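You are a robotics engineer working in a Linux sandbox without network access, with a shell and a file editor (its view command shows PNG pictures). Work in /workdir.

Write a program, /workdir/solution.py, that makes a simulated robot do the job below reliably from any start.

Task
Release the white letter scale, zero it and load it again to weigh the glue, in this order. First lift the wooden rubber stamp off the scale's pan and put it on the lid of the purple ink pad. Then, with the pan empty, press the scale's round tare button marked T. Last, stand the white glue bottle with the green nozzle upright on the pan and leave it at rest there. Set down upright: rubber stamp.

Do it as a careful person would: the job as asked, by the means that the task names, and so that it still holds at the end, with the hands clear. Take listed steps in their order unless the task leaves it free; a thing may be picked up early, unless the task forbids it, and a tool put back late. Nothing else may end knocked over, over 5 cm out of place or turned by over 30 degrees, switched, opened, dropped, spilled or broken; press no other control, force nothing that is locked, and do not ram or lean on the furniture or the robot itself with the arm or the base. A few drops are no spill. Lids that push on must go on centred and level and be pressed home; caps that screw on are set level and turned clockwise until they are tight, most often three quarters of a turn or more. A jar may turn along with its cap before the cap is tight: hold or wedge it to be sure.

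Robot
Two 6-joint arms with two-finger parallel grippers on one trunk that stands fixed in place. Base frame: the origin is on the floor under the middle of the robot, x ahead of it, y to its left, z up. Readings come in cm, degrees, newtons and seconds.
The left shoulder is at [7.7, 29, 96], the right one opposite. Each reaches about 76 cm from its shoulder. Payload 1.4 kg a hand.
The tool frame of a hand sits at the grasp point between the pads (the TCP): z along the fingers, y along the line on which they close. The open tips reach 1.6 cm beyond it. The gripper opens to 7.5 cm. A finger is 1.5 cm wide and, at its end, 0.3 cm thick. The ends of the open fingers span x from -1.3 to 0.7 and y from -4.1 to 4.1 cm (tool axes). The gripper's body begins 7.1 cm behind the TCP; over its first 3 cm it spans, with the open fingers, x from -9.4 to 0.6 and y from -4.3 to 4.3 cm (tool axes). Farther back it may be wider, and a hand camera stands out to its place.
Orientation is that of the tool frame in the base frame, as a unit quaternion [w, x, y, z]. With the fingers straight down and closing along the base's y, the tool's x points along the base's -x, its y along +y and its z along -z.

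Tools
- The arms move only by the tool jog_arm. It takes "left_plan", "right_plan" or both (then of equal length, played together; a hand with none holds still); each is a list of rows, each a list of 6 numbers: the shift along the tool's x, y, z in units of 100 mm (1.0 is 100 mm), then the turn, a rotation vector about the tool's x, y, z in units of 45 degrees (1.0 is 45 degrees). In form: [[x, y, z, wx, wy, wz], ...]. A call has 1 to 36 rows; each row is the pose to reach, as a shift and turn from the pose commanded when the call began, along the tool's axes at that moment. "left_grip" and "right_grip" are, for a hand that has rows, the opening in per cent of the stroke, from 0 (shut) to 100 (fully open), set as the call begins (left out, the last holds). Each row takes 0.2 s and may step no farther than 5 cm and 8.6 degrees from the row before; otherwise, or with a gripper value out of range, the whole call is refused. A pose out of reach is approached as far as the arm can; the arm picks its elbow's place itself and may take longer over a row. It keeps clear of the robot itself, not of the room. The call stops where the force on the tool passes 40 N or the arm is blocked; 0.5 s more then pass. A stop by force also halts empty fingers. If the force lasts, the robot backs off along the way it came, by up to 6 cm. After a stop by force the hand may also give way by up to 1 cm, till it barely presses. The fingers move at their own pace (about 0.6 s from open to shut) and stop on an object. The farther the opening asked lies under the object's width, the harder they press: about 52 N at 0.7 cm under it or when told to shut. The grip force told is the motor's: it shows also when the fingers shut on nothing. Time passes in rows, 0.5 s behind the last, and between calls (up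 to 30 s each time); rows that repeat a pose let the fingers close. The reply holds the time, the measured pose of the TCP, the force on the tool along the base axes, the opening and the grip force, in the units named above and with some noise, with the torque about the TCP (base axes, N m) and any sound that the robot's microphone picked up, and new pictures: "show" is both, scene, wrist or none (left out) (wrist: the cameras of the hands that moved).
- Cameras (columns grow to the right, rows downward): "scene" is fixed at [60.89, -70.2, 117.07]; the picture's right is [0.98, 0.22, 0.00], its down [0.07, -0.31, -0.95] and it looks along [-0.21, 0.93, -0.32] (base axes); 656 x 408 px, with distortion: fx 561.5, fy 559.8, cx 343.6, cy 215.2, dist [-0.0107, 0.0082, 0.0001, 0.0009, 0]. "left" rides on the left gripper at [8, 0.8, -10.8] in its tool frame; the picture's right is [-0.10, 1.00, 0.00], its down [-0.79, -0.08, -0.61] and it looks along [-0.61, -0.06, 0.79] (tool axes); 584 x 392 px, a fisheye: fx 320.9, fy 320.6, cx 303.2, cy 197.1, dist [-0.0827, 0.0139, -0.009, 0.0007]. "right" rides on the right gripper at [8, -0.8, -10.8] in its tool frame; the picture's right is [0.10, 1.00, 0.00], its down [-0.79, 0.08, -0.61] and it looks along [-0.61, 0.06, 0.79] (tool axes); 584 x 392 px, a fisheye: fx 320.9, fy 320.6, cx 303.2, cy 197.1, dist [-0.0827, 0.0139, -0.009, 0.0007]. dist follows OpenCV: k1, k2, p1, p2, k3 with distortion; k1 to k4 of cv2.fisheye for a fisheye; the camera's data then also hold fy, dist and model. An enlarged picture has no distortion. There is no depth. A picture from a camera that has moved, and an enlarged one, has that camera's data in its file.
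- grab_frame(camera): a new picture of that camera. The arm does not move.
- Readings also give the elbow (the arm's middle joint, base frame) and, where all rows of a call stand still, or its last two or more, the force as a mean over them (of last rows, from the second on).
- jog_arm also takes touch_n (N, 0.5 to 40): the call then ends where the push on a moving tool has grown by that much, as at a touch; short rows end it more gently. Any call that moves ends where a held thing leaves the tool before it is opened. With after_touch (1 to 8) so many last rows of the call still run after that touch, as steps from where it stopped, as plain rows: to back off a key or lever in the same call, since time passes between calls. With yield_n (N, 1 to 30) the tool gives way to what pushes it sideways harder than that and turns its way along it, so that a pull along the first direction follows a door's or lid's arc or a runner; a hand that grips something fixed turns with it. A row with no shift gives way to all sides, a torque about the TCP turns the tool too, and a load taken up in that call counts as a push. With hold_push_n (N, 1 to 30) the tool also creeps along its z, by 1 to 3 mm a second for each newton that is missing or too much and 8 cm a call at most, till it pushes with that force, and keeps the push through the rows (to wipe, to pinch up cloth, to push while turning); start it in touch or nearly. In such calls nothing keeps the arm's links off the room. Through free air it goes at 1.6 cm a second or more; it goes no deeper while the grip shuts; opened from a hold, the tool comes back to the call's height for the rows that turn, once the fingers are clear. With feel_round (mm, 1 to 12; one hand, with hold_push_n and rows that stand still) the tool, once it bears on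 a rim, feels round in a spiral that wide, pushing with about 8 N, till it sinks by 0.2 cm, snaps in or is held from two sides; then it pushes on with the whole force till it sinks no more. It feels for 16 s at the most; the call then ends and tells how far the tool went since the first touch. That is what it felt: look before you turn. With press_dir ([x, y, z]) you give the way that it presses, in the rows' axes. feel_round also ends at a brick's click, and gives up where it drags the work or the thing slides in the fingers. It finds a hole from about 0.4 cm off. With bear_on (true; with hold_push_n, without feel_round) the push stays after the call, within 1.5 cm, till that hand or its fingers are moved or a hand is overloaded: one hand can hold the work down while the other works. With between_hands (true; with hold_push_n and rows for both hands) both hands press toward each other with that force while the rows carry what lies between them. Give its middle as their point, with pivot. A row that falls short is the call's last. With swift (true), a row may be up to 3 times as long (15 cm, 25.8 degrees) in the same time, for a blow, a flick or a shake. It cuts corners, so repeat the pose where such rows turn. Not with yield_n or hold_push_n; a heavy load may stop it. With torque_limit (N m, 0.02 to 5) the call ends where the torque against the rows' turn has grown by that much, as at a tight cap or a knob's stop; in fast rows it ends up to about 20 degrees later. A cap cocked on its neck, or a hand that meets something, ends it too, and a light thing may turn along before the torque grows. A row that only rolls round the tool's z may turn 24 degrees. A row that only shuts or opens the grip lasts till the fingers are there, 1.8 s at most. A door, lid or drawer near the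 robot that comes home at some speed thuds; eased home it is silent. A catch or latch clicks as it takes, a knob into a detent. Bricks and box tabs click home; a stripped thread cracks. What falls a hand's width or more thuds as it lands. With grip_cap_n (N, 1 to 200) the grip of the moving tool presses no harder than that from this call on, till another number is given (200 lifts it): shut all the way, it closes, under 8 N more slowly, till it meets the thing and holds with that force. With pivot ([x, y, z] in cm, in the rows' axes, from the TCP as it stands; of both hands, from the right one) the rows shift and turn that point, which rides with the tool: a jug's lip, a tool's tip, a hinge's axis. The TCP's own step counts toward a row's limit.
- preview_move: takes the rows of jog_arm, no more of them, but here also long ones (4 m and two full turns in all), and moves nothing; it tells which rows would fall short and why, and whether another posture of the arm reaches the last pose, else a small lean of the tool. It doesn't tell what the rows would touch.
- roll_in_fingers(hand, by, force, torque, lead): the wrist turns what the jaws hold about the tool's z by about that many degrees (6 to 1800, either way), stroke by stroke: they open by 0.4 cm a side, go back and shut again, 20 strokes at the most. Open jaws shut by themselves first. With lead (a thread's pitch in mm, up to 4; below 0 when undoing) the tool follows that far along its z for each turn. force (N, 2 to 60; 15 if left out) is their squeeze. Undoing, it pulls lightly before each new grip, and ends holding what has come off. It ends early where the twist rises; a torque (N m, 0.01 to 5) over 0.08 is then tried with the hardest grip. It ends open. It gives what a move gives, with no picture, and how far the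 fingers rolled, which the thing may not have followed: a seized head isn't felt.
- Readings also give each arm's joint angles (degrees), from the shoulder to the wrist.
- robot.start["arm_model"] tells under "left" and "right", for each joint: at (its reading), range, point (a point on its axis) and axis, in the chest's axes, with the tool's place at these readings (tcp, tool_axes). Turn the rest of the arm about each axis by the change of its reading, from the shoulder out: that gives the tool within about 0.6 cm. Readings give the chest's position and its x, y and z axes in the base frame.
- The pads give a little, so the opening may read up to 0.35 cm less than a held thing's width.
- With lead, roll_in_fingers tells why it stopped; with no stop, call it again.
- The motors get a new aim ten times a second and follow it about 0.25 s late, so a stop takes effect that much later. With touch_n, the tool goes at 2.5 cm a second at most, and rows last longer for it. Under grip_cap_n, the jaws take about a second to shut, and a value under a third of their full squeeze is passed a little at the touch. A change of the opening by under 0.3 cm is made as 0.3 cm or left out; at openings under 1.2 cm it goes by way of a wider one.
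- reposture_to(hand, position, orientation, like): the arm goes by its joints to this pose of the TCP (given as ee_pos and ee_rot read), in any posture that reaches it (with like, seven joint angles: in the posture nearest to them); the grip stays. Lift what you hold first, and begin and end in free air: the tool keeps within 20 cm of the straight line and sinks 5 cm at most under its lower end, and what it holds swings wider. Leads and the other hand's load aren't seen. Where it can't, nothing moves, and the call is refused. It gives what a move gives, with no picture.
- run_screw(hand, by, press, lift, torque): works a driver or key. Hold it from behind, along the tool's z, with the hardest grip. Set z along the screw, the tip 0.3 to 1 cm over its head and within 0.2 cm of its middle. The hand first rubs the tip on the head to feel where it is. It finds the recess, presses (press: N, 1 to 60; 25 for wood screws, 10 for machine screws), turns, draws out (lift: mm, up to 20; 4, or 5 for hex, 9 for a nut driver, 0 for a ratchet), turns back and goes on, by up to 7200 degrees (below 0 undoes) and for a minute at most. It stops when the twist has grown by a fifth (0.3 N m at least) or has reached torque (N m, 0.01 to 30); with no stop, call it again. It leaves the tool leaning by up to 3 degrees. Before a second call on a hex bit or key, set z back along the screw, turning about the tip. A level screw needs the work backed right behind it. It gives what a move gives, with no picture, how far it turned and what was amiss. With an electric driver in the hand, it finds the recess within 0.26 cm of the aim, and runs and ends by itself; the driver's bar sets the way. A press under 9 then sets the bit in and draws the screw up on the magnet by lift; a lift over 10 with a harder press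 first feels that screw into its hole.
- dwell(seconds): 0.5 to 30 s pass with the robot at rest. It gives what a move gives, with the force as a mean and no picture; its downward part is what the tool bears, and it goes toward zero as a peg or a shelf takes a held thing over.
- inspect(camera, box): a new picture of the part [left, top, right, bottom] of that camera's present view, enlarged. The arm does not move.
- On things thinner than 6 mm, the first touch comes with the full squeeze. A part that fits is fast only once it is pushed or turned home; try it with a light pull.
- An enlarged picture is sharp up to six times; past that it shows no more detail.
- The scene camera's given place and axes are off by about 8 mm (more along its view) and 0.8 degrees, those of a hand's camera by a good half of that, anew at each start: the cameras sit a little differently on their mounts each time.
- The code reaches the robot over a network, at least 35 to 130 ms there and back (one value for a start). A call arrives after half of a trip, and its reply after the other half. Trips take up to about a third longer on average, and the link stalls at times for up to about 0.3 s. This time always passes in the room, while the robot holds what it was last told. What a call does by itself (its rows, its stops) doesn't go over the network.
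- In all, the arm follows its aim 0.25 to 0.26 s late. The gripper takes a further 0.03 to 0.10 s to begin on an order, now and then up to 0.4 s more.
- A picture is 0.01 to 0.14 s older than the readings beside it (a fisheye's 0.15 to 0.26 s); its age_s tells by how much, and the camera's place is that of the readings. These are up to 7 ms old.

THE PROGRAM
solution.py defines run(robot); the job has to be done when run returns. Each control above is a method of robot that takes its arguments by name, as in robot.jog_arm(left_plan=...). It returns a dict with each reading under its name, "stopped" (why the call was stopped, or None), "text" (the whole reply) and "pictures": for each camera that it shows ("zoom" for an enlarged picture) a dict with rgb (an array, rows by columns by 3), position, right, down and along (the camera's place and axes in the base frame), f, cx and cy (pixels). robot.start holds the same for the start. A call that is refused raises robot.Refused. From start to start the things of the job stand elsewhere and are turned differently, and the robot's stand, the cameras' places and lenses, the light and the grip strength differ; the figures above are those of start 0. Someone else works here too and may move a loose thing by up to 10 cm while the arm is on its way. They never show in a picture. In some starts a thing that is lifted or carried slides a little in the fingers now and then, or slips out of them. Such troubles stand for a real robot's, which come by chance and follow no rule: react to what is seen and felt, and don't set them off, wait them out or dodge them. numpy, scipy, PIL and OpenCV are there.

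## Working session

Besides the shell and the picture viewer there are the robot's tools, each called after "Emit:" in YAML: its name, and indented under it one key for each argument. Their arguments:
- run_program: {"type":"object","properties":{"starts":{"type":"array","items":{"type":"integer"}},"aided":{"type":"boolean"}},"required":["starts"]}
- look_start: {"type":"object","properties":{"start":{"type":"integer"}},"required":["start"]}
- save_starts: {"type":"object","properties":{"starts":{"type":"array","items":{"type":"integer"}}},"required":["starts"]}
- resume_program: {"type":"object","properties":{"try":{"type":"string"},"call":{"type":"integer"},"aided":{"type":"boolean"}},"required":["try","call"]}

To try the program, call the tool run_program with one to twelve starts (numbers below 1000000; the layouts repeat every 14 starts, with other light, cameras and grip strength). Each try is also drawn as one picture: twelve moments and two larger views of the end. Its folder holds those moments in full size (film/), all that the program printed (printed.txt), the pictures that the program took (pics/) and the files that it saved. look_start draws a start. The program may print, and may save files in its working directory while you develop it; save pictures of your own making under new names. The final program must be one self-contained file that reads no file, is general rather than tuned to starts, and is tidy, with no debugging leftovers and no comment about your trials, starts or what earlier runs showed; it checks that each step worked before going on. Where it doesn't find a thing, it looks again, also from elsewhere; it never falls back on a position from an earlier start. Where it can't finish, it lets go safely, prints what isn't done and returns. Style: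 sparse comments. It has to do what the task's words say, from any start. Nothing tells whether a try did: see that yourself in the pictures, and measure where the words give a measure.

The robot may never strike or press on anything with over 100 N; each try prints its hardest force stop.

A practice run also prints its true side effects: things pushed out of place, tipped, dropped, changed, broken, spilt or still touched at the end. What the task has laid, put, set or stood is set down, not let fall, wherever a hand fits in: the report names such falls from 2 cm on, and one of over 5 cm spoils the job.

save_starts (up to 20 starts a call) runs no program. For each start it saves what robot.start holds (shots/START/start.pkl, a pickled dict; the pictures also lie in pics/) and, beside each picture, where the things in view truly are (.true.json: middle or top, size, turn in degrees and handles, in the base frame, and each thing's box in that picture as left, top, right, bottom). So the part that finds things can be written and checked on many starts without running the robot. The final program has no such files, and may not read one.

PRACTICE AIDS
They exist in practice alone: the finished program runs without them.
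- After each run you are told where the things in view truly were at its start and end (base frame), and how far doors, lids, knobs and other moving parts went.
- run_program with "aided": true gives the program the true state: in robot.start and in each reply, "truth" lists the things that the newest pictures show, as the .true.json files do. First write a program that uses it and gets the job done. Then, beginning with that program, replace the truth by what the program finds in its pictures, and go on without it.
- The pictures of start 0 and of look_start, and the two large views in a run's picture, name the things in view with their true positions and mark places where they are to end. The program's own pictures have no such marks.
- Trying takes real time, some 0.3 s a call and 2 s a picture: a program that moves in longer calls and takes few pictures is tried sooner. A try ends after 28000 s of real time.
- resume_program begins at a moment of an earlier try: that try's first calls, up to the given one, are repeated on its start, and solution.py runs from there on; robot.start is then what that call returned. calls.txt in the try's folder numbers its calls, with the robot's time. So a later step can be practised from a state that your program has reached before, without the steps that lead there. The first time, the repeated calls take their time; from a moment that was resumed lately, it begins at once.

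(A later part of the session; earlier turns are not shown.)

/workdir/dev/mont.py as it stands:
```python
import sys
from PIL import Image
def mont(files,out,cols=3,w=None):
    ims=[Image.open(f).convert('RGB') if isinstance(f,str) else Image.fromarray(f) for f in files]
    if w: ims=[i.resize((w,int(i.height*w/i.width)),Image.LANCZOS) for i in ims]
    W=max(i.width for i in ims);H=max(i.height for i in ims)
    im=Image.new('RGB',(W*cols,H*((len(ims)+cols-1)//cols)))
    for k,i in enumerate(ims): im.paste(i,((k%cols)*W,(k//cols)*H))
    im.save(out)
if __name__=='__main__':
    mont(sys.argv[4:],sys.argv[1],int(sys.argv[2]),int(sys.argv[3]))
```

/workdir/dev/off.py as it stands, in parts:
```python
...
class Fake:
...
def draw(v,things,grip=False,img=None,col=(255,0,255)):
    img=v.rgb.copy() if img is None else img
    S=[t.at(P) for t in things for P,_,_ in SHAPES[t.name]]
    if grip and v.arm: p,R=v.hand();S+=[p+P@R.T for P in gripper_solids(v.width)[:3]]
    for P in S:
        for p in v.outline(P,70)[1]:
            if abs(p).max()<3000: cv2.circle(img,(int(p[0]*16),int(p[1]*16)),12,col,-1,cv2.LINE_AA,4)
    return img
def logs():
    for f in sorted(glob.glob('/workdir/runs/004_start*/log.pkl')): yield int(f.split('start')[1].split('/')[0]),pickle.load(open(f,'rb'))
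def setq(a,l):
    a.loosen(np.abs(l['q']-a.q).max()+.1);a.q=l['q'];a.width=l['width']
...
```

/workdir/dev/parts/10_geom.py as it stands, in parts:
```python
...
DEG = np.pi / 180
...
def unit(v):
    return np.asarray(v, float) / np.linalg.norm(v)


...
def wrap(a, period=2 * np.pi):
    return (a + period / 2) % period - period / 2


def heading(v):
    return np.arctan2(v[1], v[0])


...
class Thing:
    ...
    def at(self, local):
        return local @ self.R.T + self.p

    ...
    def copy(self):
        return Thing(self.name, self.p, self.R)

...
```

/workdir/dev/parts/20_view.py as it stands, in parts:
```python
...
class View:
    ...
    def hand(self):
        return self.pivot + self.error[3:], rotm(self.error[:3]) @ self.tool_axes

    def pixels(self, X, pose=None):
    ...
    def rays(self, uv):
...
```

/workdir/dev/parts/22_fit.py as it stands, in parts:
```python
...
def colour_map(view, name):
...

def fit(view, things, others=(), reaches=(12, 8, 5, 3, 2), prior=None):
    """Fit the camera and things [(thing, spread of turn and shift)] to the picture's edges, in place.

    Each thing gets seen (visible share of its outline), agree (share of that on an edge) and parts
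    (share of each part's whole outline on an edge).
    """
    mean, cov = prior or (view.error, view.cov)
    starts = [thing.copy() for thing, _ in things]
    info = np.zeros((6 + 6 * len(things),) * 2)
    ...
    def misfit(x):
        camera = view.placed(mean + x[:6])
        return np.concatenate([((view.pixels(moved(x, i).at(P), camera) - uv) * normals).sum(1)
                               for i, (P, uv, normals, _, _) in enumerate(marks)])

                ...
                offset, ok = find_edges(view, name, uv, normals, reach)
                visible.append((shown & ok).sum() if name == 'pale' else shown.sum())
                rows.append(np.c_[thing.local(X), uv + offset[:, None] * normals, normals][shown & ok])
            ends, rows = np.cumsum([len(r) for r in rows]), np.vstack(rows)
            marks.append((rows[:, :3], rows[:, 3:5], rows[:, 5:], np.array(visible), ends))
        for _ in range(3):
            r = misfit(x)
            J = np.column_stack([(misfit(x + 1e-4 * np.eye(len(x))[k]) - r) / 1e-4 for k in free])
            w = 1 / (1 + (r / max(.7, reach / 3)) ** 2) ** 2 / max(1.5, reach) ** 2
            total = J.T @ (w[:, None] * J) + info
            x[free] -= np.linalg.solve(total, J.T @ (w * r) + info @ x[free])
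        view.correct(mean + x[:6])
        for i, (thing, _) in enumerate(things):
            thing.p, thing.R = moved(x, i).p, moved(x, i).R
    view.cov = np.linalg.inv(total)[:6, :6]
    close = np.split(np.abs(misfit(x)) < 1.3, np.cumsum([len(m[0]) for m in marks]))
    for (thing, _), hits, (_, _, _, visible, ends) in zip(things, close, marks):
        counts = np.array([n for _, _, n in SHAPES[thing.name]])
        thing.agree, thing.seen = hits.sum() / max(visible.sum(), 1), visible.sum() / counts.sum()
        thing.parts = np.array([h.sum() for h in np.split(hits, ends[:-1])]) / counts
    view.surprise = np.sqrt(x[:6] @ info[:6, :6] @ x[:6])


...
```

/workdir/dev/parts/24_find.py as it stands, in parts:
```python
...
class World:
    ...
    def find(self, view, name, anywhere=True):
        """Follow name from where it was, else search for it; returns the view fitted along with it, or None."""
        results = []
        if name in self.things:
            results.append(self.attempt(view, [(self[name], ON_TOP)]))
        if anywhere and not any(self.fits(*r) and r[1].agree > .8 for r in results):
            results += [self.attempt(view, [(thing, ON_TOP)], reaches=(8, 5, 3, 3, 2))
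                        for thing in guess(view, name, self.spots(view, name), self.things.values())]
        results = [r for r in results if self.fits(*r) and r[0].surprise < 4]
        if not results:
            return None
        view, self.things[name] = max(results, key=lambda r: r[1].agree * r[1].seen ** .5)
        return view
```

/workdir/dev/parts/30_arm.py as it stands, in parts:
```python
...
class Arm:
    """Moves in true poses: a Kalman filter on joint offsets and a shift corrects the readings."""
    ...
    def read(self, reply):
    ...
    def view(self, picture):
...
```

View /workdir/dev/a.png

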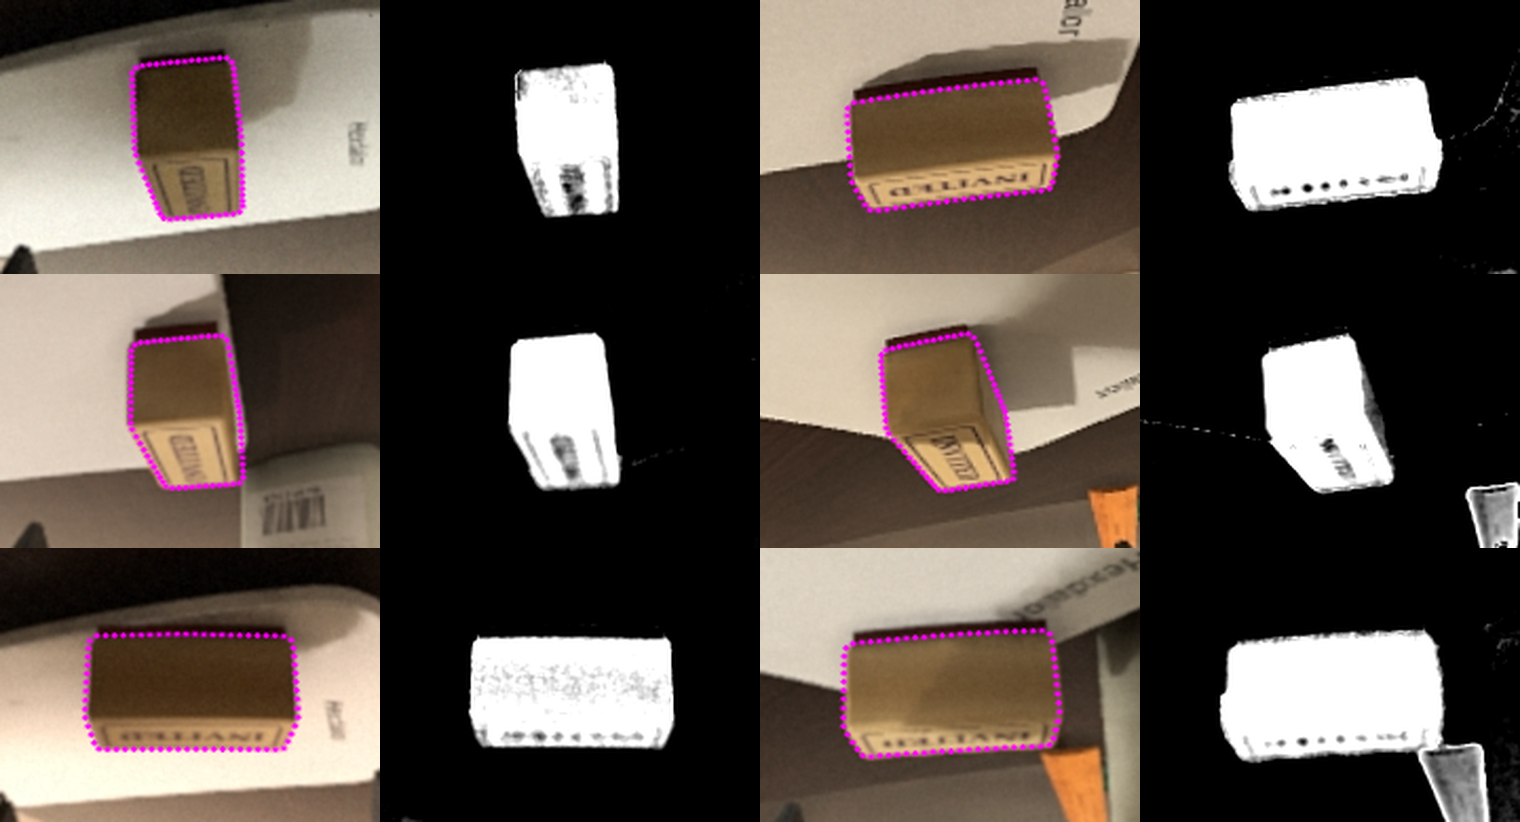

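```bash
cd /workdir/dev; python - <<'EOF'
f='parts/22_fit.py';s=open(f).read()
s=s.replace('''    close = np.split(np.abs(misfit(x)) < 1.3, np.cumsum([len(m[0]) for m in marks]))
    for (thing, _), hits, (_, _, _, visible, ends) in zip(things, close, marks):
''','''    misses = np.split(np.abs(misfit(x)), np.cumsum([len(m[0]) for m in marks]))
    for (thing, _), miss, (P, _, _, visible, ends) in zip(things, misses, marks):
        hits = miss < np.clip(.13 * view.picture['f'] / np.linalg.norm(thing.at(P) - view.c, axis=1), 1.3, 3)
''')
s=s.replace("/ max(.7, reach / 3))","/ max(1.2, reach / 3))")
open(f,'w').write(s)
f='parts/24_find.py';s=open(f).read()
s=s.replace("reaches=(8, 5, 3, 3, 2))\n                        for thing in guess","reaches=(8, 5, 3, 3))\n                        for thing in guess")
open(f,'w').write(s)
f='parts/22_fit.py';s=open(f).read()
s=s.replace("reaches=(12, 8, 5, 3, 2), prior","reaches=(12, 8, 5, 3, 3), prior")
open(f,'w').write(s)
EOF
python t11.py 2>&1 | cut -c1-170 | grep -E "start|stamp (far|near)|BAD" | cut -c1-110
cat > t14.py <<'EOF'
from off import *
out=[]
for s,d in logs():
    if s not in (2,9,10): continue
    for l in d['log']:
        if l['tag']=='tips':
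            a=Arm(Fake(d['start']),l['hand']);setq(a,l);v=a.view(l['pic']);print(s,l['hand'],a.width,v.rgb.shape,l['pic']['f'])
            out.append(draw(v,[],True)[150:440])
mont(out,'a.png',2,700)
EOF
python t14.py
```

```text
start 10 ['scale', 'bottle', 'pad', 'stamp']
   | l stamp far    ok1 0.9 55.6 | stamp [-0.1  0.1] 0 a0.97 s1.00 | 0.2s | 
   | l stamp near   ok1 1.3 55.6 | stamp [-0.   0.1] 0 a1.00 s1.00 | 0.2s | 
start 11 ['scale', 'bottle', 'pad', 'stamp']
   | l stamp far    ok1 0.5 47.8 | stamp [0.3 0.1] 1 a0.73 s1.00 | 0.8s | 
   | l stamp near   ok1 0.4 47.9 | stamp [0.3 0. ] 0 a0.77 s1.00 | 0.5s | 
start 12 ['scale', 'bottle', 'pad', 'stamp']
   | l stamp far    ok1 1.1 51.6 | stamp [-0.2  0.2] 5 a0.79 s1.00 | 0.4s | 
   | l stamp near   ok1 1.2 51.6 | stamp [-0.2  0. ] 1 a0.97 s1.00 | 0.2s | 
start 2 ['scale', 'bottle', 'pad', 'stamp']
   | l stamp far    ok1 0.6 52.5 | stamp [-0.4  0. ] -1 a0.90 s1.00 | 0.2s | 
   | l stamp near   ok1 0.8 52.5 | stamp [-0.5  0. ] -2 a1.00 s1.00 | 0.2s | 
   | l pad near     ok1 0.6 52.5 | pad [-0.9  0. ] 1 a0.97 s0.97 | 0.2s | BAD
   | l bottle far   ok1 0.5 52.5 | bottle [1.  0.6] 71 a0.95 s0.40 | 0.2s | BAD
start 4 ['scale', 'bottle', 'pad', 'stamp']
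   | l stamp far    ok1 1.5 54.7 | stamp [-0.2 -0. ] -0 a0.87 s1.00 | 0.2s | 
   | l stamp near   ok1 1.2 54.7 | stamp [1.2 2.1] 3 a0.96 s1.00 | 0.2s | BAD
   | l pad near     ok1 1.1 54.9 | pad [-0.8 -0.2] 1 a0.87 s0.83 | 0.5s | BAD
start 5 ['scale', 'bottle', 'pad', 'stamp']
   | l stamp far    ok1 1.1 49.2 | stamp [-0.1  0. ] -1 a0.80 s1.00 | 0.4s | 
   | l stamp near   ok1 1.3 49.2 | stamp [-0.1  0.1] -2 a0.86 s1.00 | 0.1s | 
   | l pad near     ok1 1.4 49.2 | pad [-0.9 -0.2] 0 a0.65 s0.93 | 0.3s | BAD
start 8 ['scale', 'bottle', 'pad']
   | l stamp far    ok1 1.9 47.9 | stamp [ 0.1 -0. ] 0 a0.90 s1.00 | 0.1s | 
   | l stamp near   ok1 0.4 47.7 | stamp [ 0.2 -0. ] -1 a0.99 s1.00 | 0.4s | 
   | l bottle far   ok1 0.9 47.7 | bottle [1.2 0.4] -1 a0.89 s0.92 | 0.2s | BAD
   | r bottle near  ok0 0.0 47.7 | bottle - | 0.2s | BAD
start 9 ['scale', 'bottle', 'pad', 'stamp']
   | l stamp far    ok1 0.7 50.6 | stamp [-0.3  0.3] 11 a0.64 s1.00 | 0.4s | 
   | l stamp near   ok1 0.1 50.6 | stamp [-0.4  0.3] 1 a0.94 s1.00 | 0.2s | 
10 left 7.51 (584, 584, 3) 649.0
10 right 7.51 (584, 584, 3) 647.8
2 left 7.49 (584, 584, 3) 648.4
2 right 7.49 (584, 584, 3) 647.1
9 left 7.5 (584, 584, 3) 648.4
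9 right 7.5 (584, 584, 3) 647.8
```

View /workdir/dev/a.png

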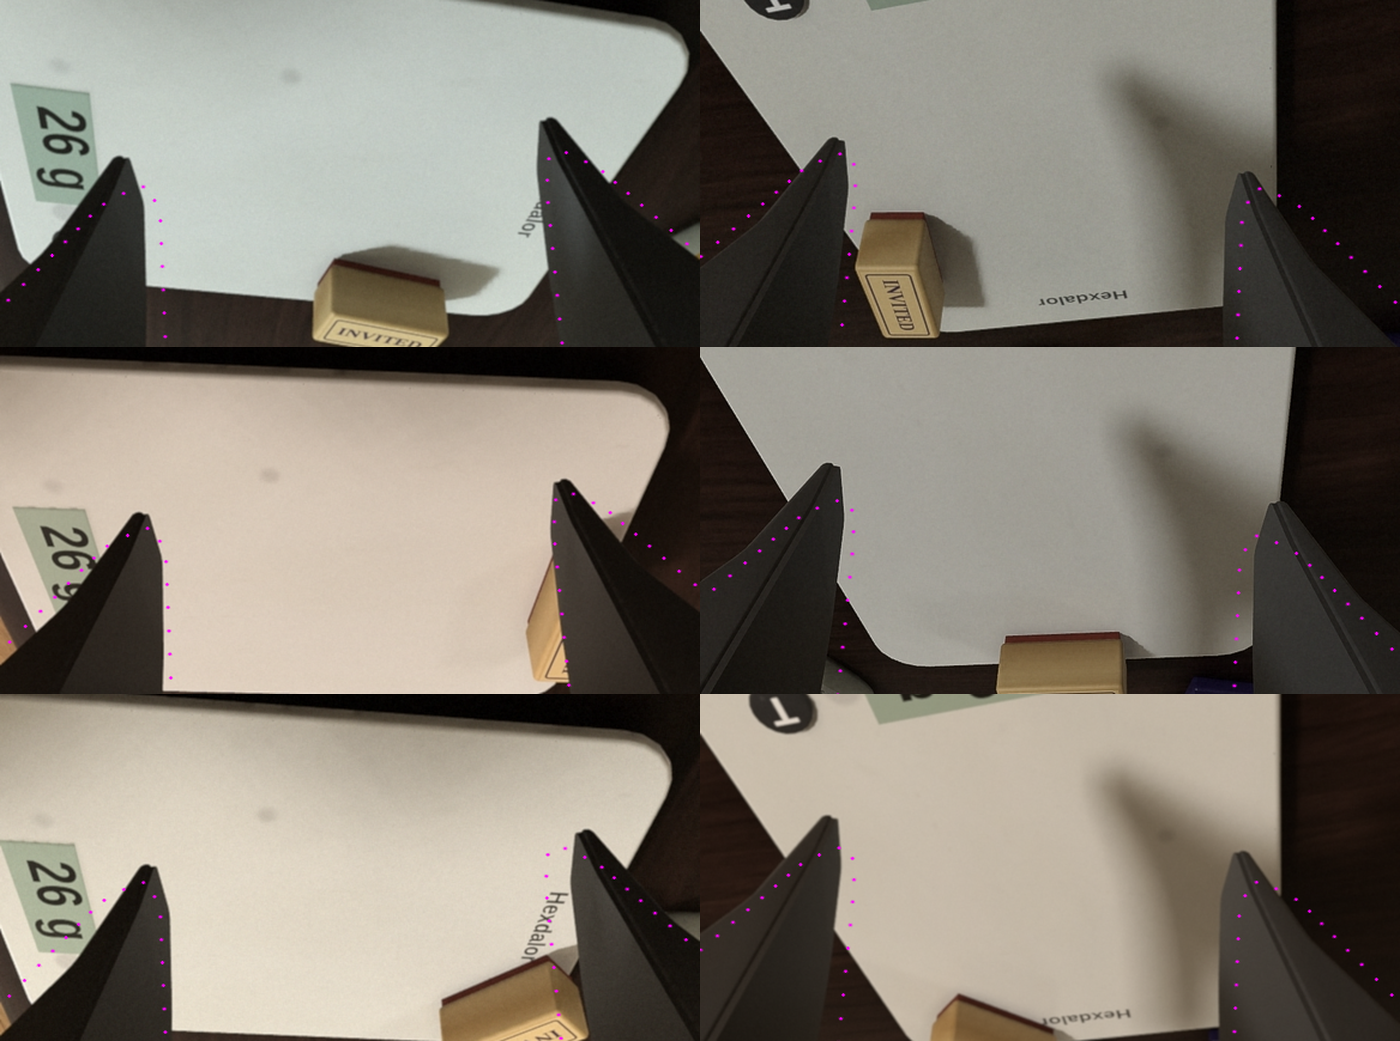

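```bash
cd /workdir/dev; cat > t15.py <<'EOF'
from off import *
def find_tips(view,width):
    p,R=view.hand();out=[]
    light=np.minimum(colour_map(view,'light')/np.percentile(colour_map(view,'light'),90),.7)
    for side in(-1,1):
        tip=p+R@(TIP+[0,side*(width/2+.15),0])
        uv=view.pixels(tip+np.array([[0,0,0],[-.8,0,-.8],[0,side*.3,-1.1]])@R.T*1)
        size=.55*view.picture['f']/np.linalg.norm(tip-view.c)
        axis=heading(unit(uv[1]-uv[0])+unit(uv[2]-uv[0]))
        v,u=np.indices((2*int(size)+1,)*2)-int(size)
        angle,r=np.abs(wrap(np.arctan2(v,u)-axis)),np.hypot(u,v)/size
        inside=(angle<20*DEG)&(r<1);outside=(angle>40*DEG)&(r>.2)&(r<.7)
        score=cv2.filter2D(light,-1,outside/outside.sum()-inside/inside.sum())
        v,u=np.indices(score.shape)
        score[np.hypot(u-uv[0,0],v-uv[0,1])>2.2*size]=0
        i,j=np.unravel_index(np.argmax(score),score.shape)
        out.append((j,i,score[i,j],np.degrees(axis)))
    return np.array(out)
TIP=np.array([.4,0,1.6])
out=[];E=[]
for s,d in logs():
    for l in d['log']:
        if l['tag']=='tips':
            a=Arm(Fake(d['start']),l['hand']);setq(a,l);v=a.view(l['pic']);T=find_tips(v,a.width)
            p,R=v.hand();D=v.rays(T[:,:2])@R;X=np.array([TIP+[0,sd*(a.width/2+.15),0] for sd in(-1,1)])
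            P=[np.eye(3)-np.outer(x,x) for x in D];c=np.linalg.solve(sum(P),sum(m@x for m,x in zip(P,X)))
            print(s,l['hand'],T[:,2],T[:,3],c-a.mount_p,'res',np.linalg.norm(P[0]@(c-X[0])).round(2))
            if T[:,2].min()>.3:E.append(np.r_[c-a.mount_p,a.hand=='left'])
            img=v.rgb.copy()
            for t in T: cv2.circle(img,(int(t[0]),int(t[1])),3,(255,0,0),-1)
            out.append(img[200:380])
E=np.array(E);print(len(E),E.mean(0),E.std(0),E[E[:,3]==1].mean(0),E[E[:,3]==0].mean(0))
mont(out,'a.png',4,380)
EOF
python t15.py
```

```text
10 left [0.55 0.59] [108.95  64.63] [-0.54  0.22 -0.07] res 0.02
10 right [0.49 0.36] [115.53  70.96] [-0.84  0.01  0.2 ] res 0.44
11 left [0.56 0.57] [108.98  64.54] [-0.34 -0.38  0.66] res 0.03
11 right [0.46 0.41] [115.54  71.05] [ 0.08  0.14 -0.61] res 0.01
12 left [0.57 0.59] [108.98  64.46] [-0.76 -0.21 -0.02] res 0.02
12 right [0.49 0.36] [115.49  70.93] [-0.78  0.43 -0.07] res 0.37
2 left [0.58 0.6 ] [109.32  64.54] [-0.14  0.07 -0.12] res 0.02
2 right [0.48 0.39] [115.73  71.08] [-1.14 -0.01  0.39] res 0.24
4 left [0.56 0.59] [108.88  64.33] [ 0.11  0.32 -0.63] res 0.0
4 right [0.51 0.29] [115.61  70.81] [ 0.58  0.16 -0.33] res 0.78
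5 left [0.58 0.59] [108.99  64.14] [-0.34 -0.28 -0.27] res 0.01
5 right [0.5  0.38] [115.59  70.89] [-0.69  0.02 -0.08] res 0.48
8 left [0.57 0.27] [109.2   64.73] [-0.96 -0.66  1.34] res 0.25
8 right [0.48 0.4 ] [115.66  71.17] [-0.21 -0.05 -0.88] res 0.3
9 left [0.58 0.59] [108.83  64.62] [-0.44 -0.35  0.35] res 0.01
9 right [0.49 0.39] [115.43  70.97] [-0.21  0.29 -0.52] res 0.01
14 [-0.45  0.02 -0.12  0.5 ] [0.35 0.24 0.42 0.5 ] [-0.35 -0.09 -0.02  1.  ] [-0.54  0.12 -0.23  0.  ]
```

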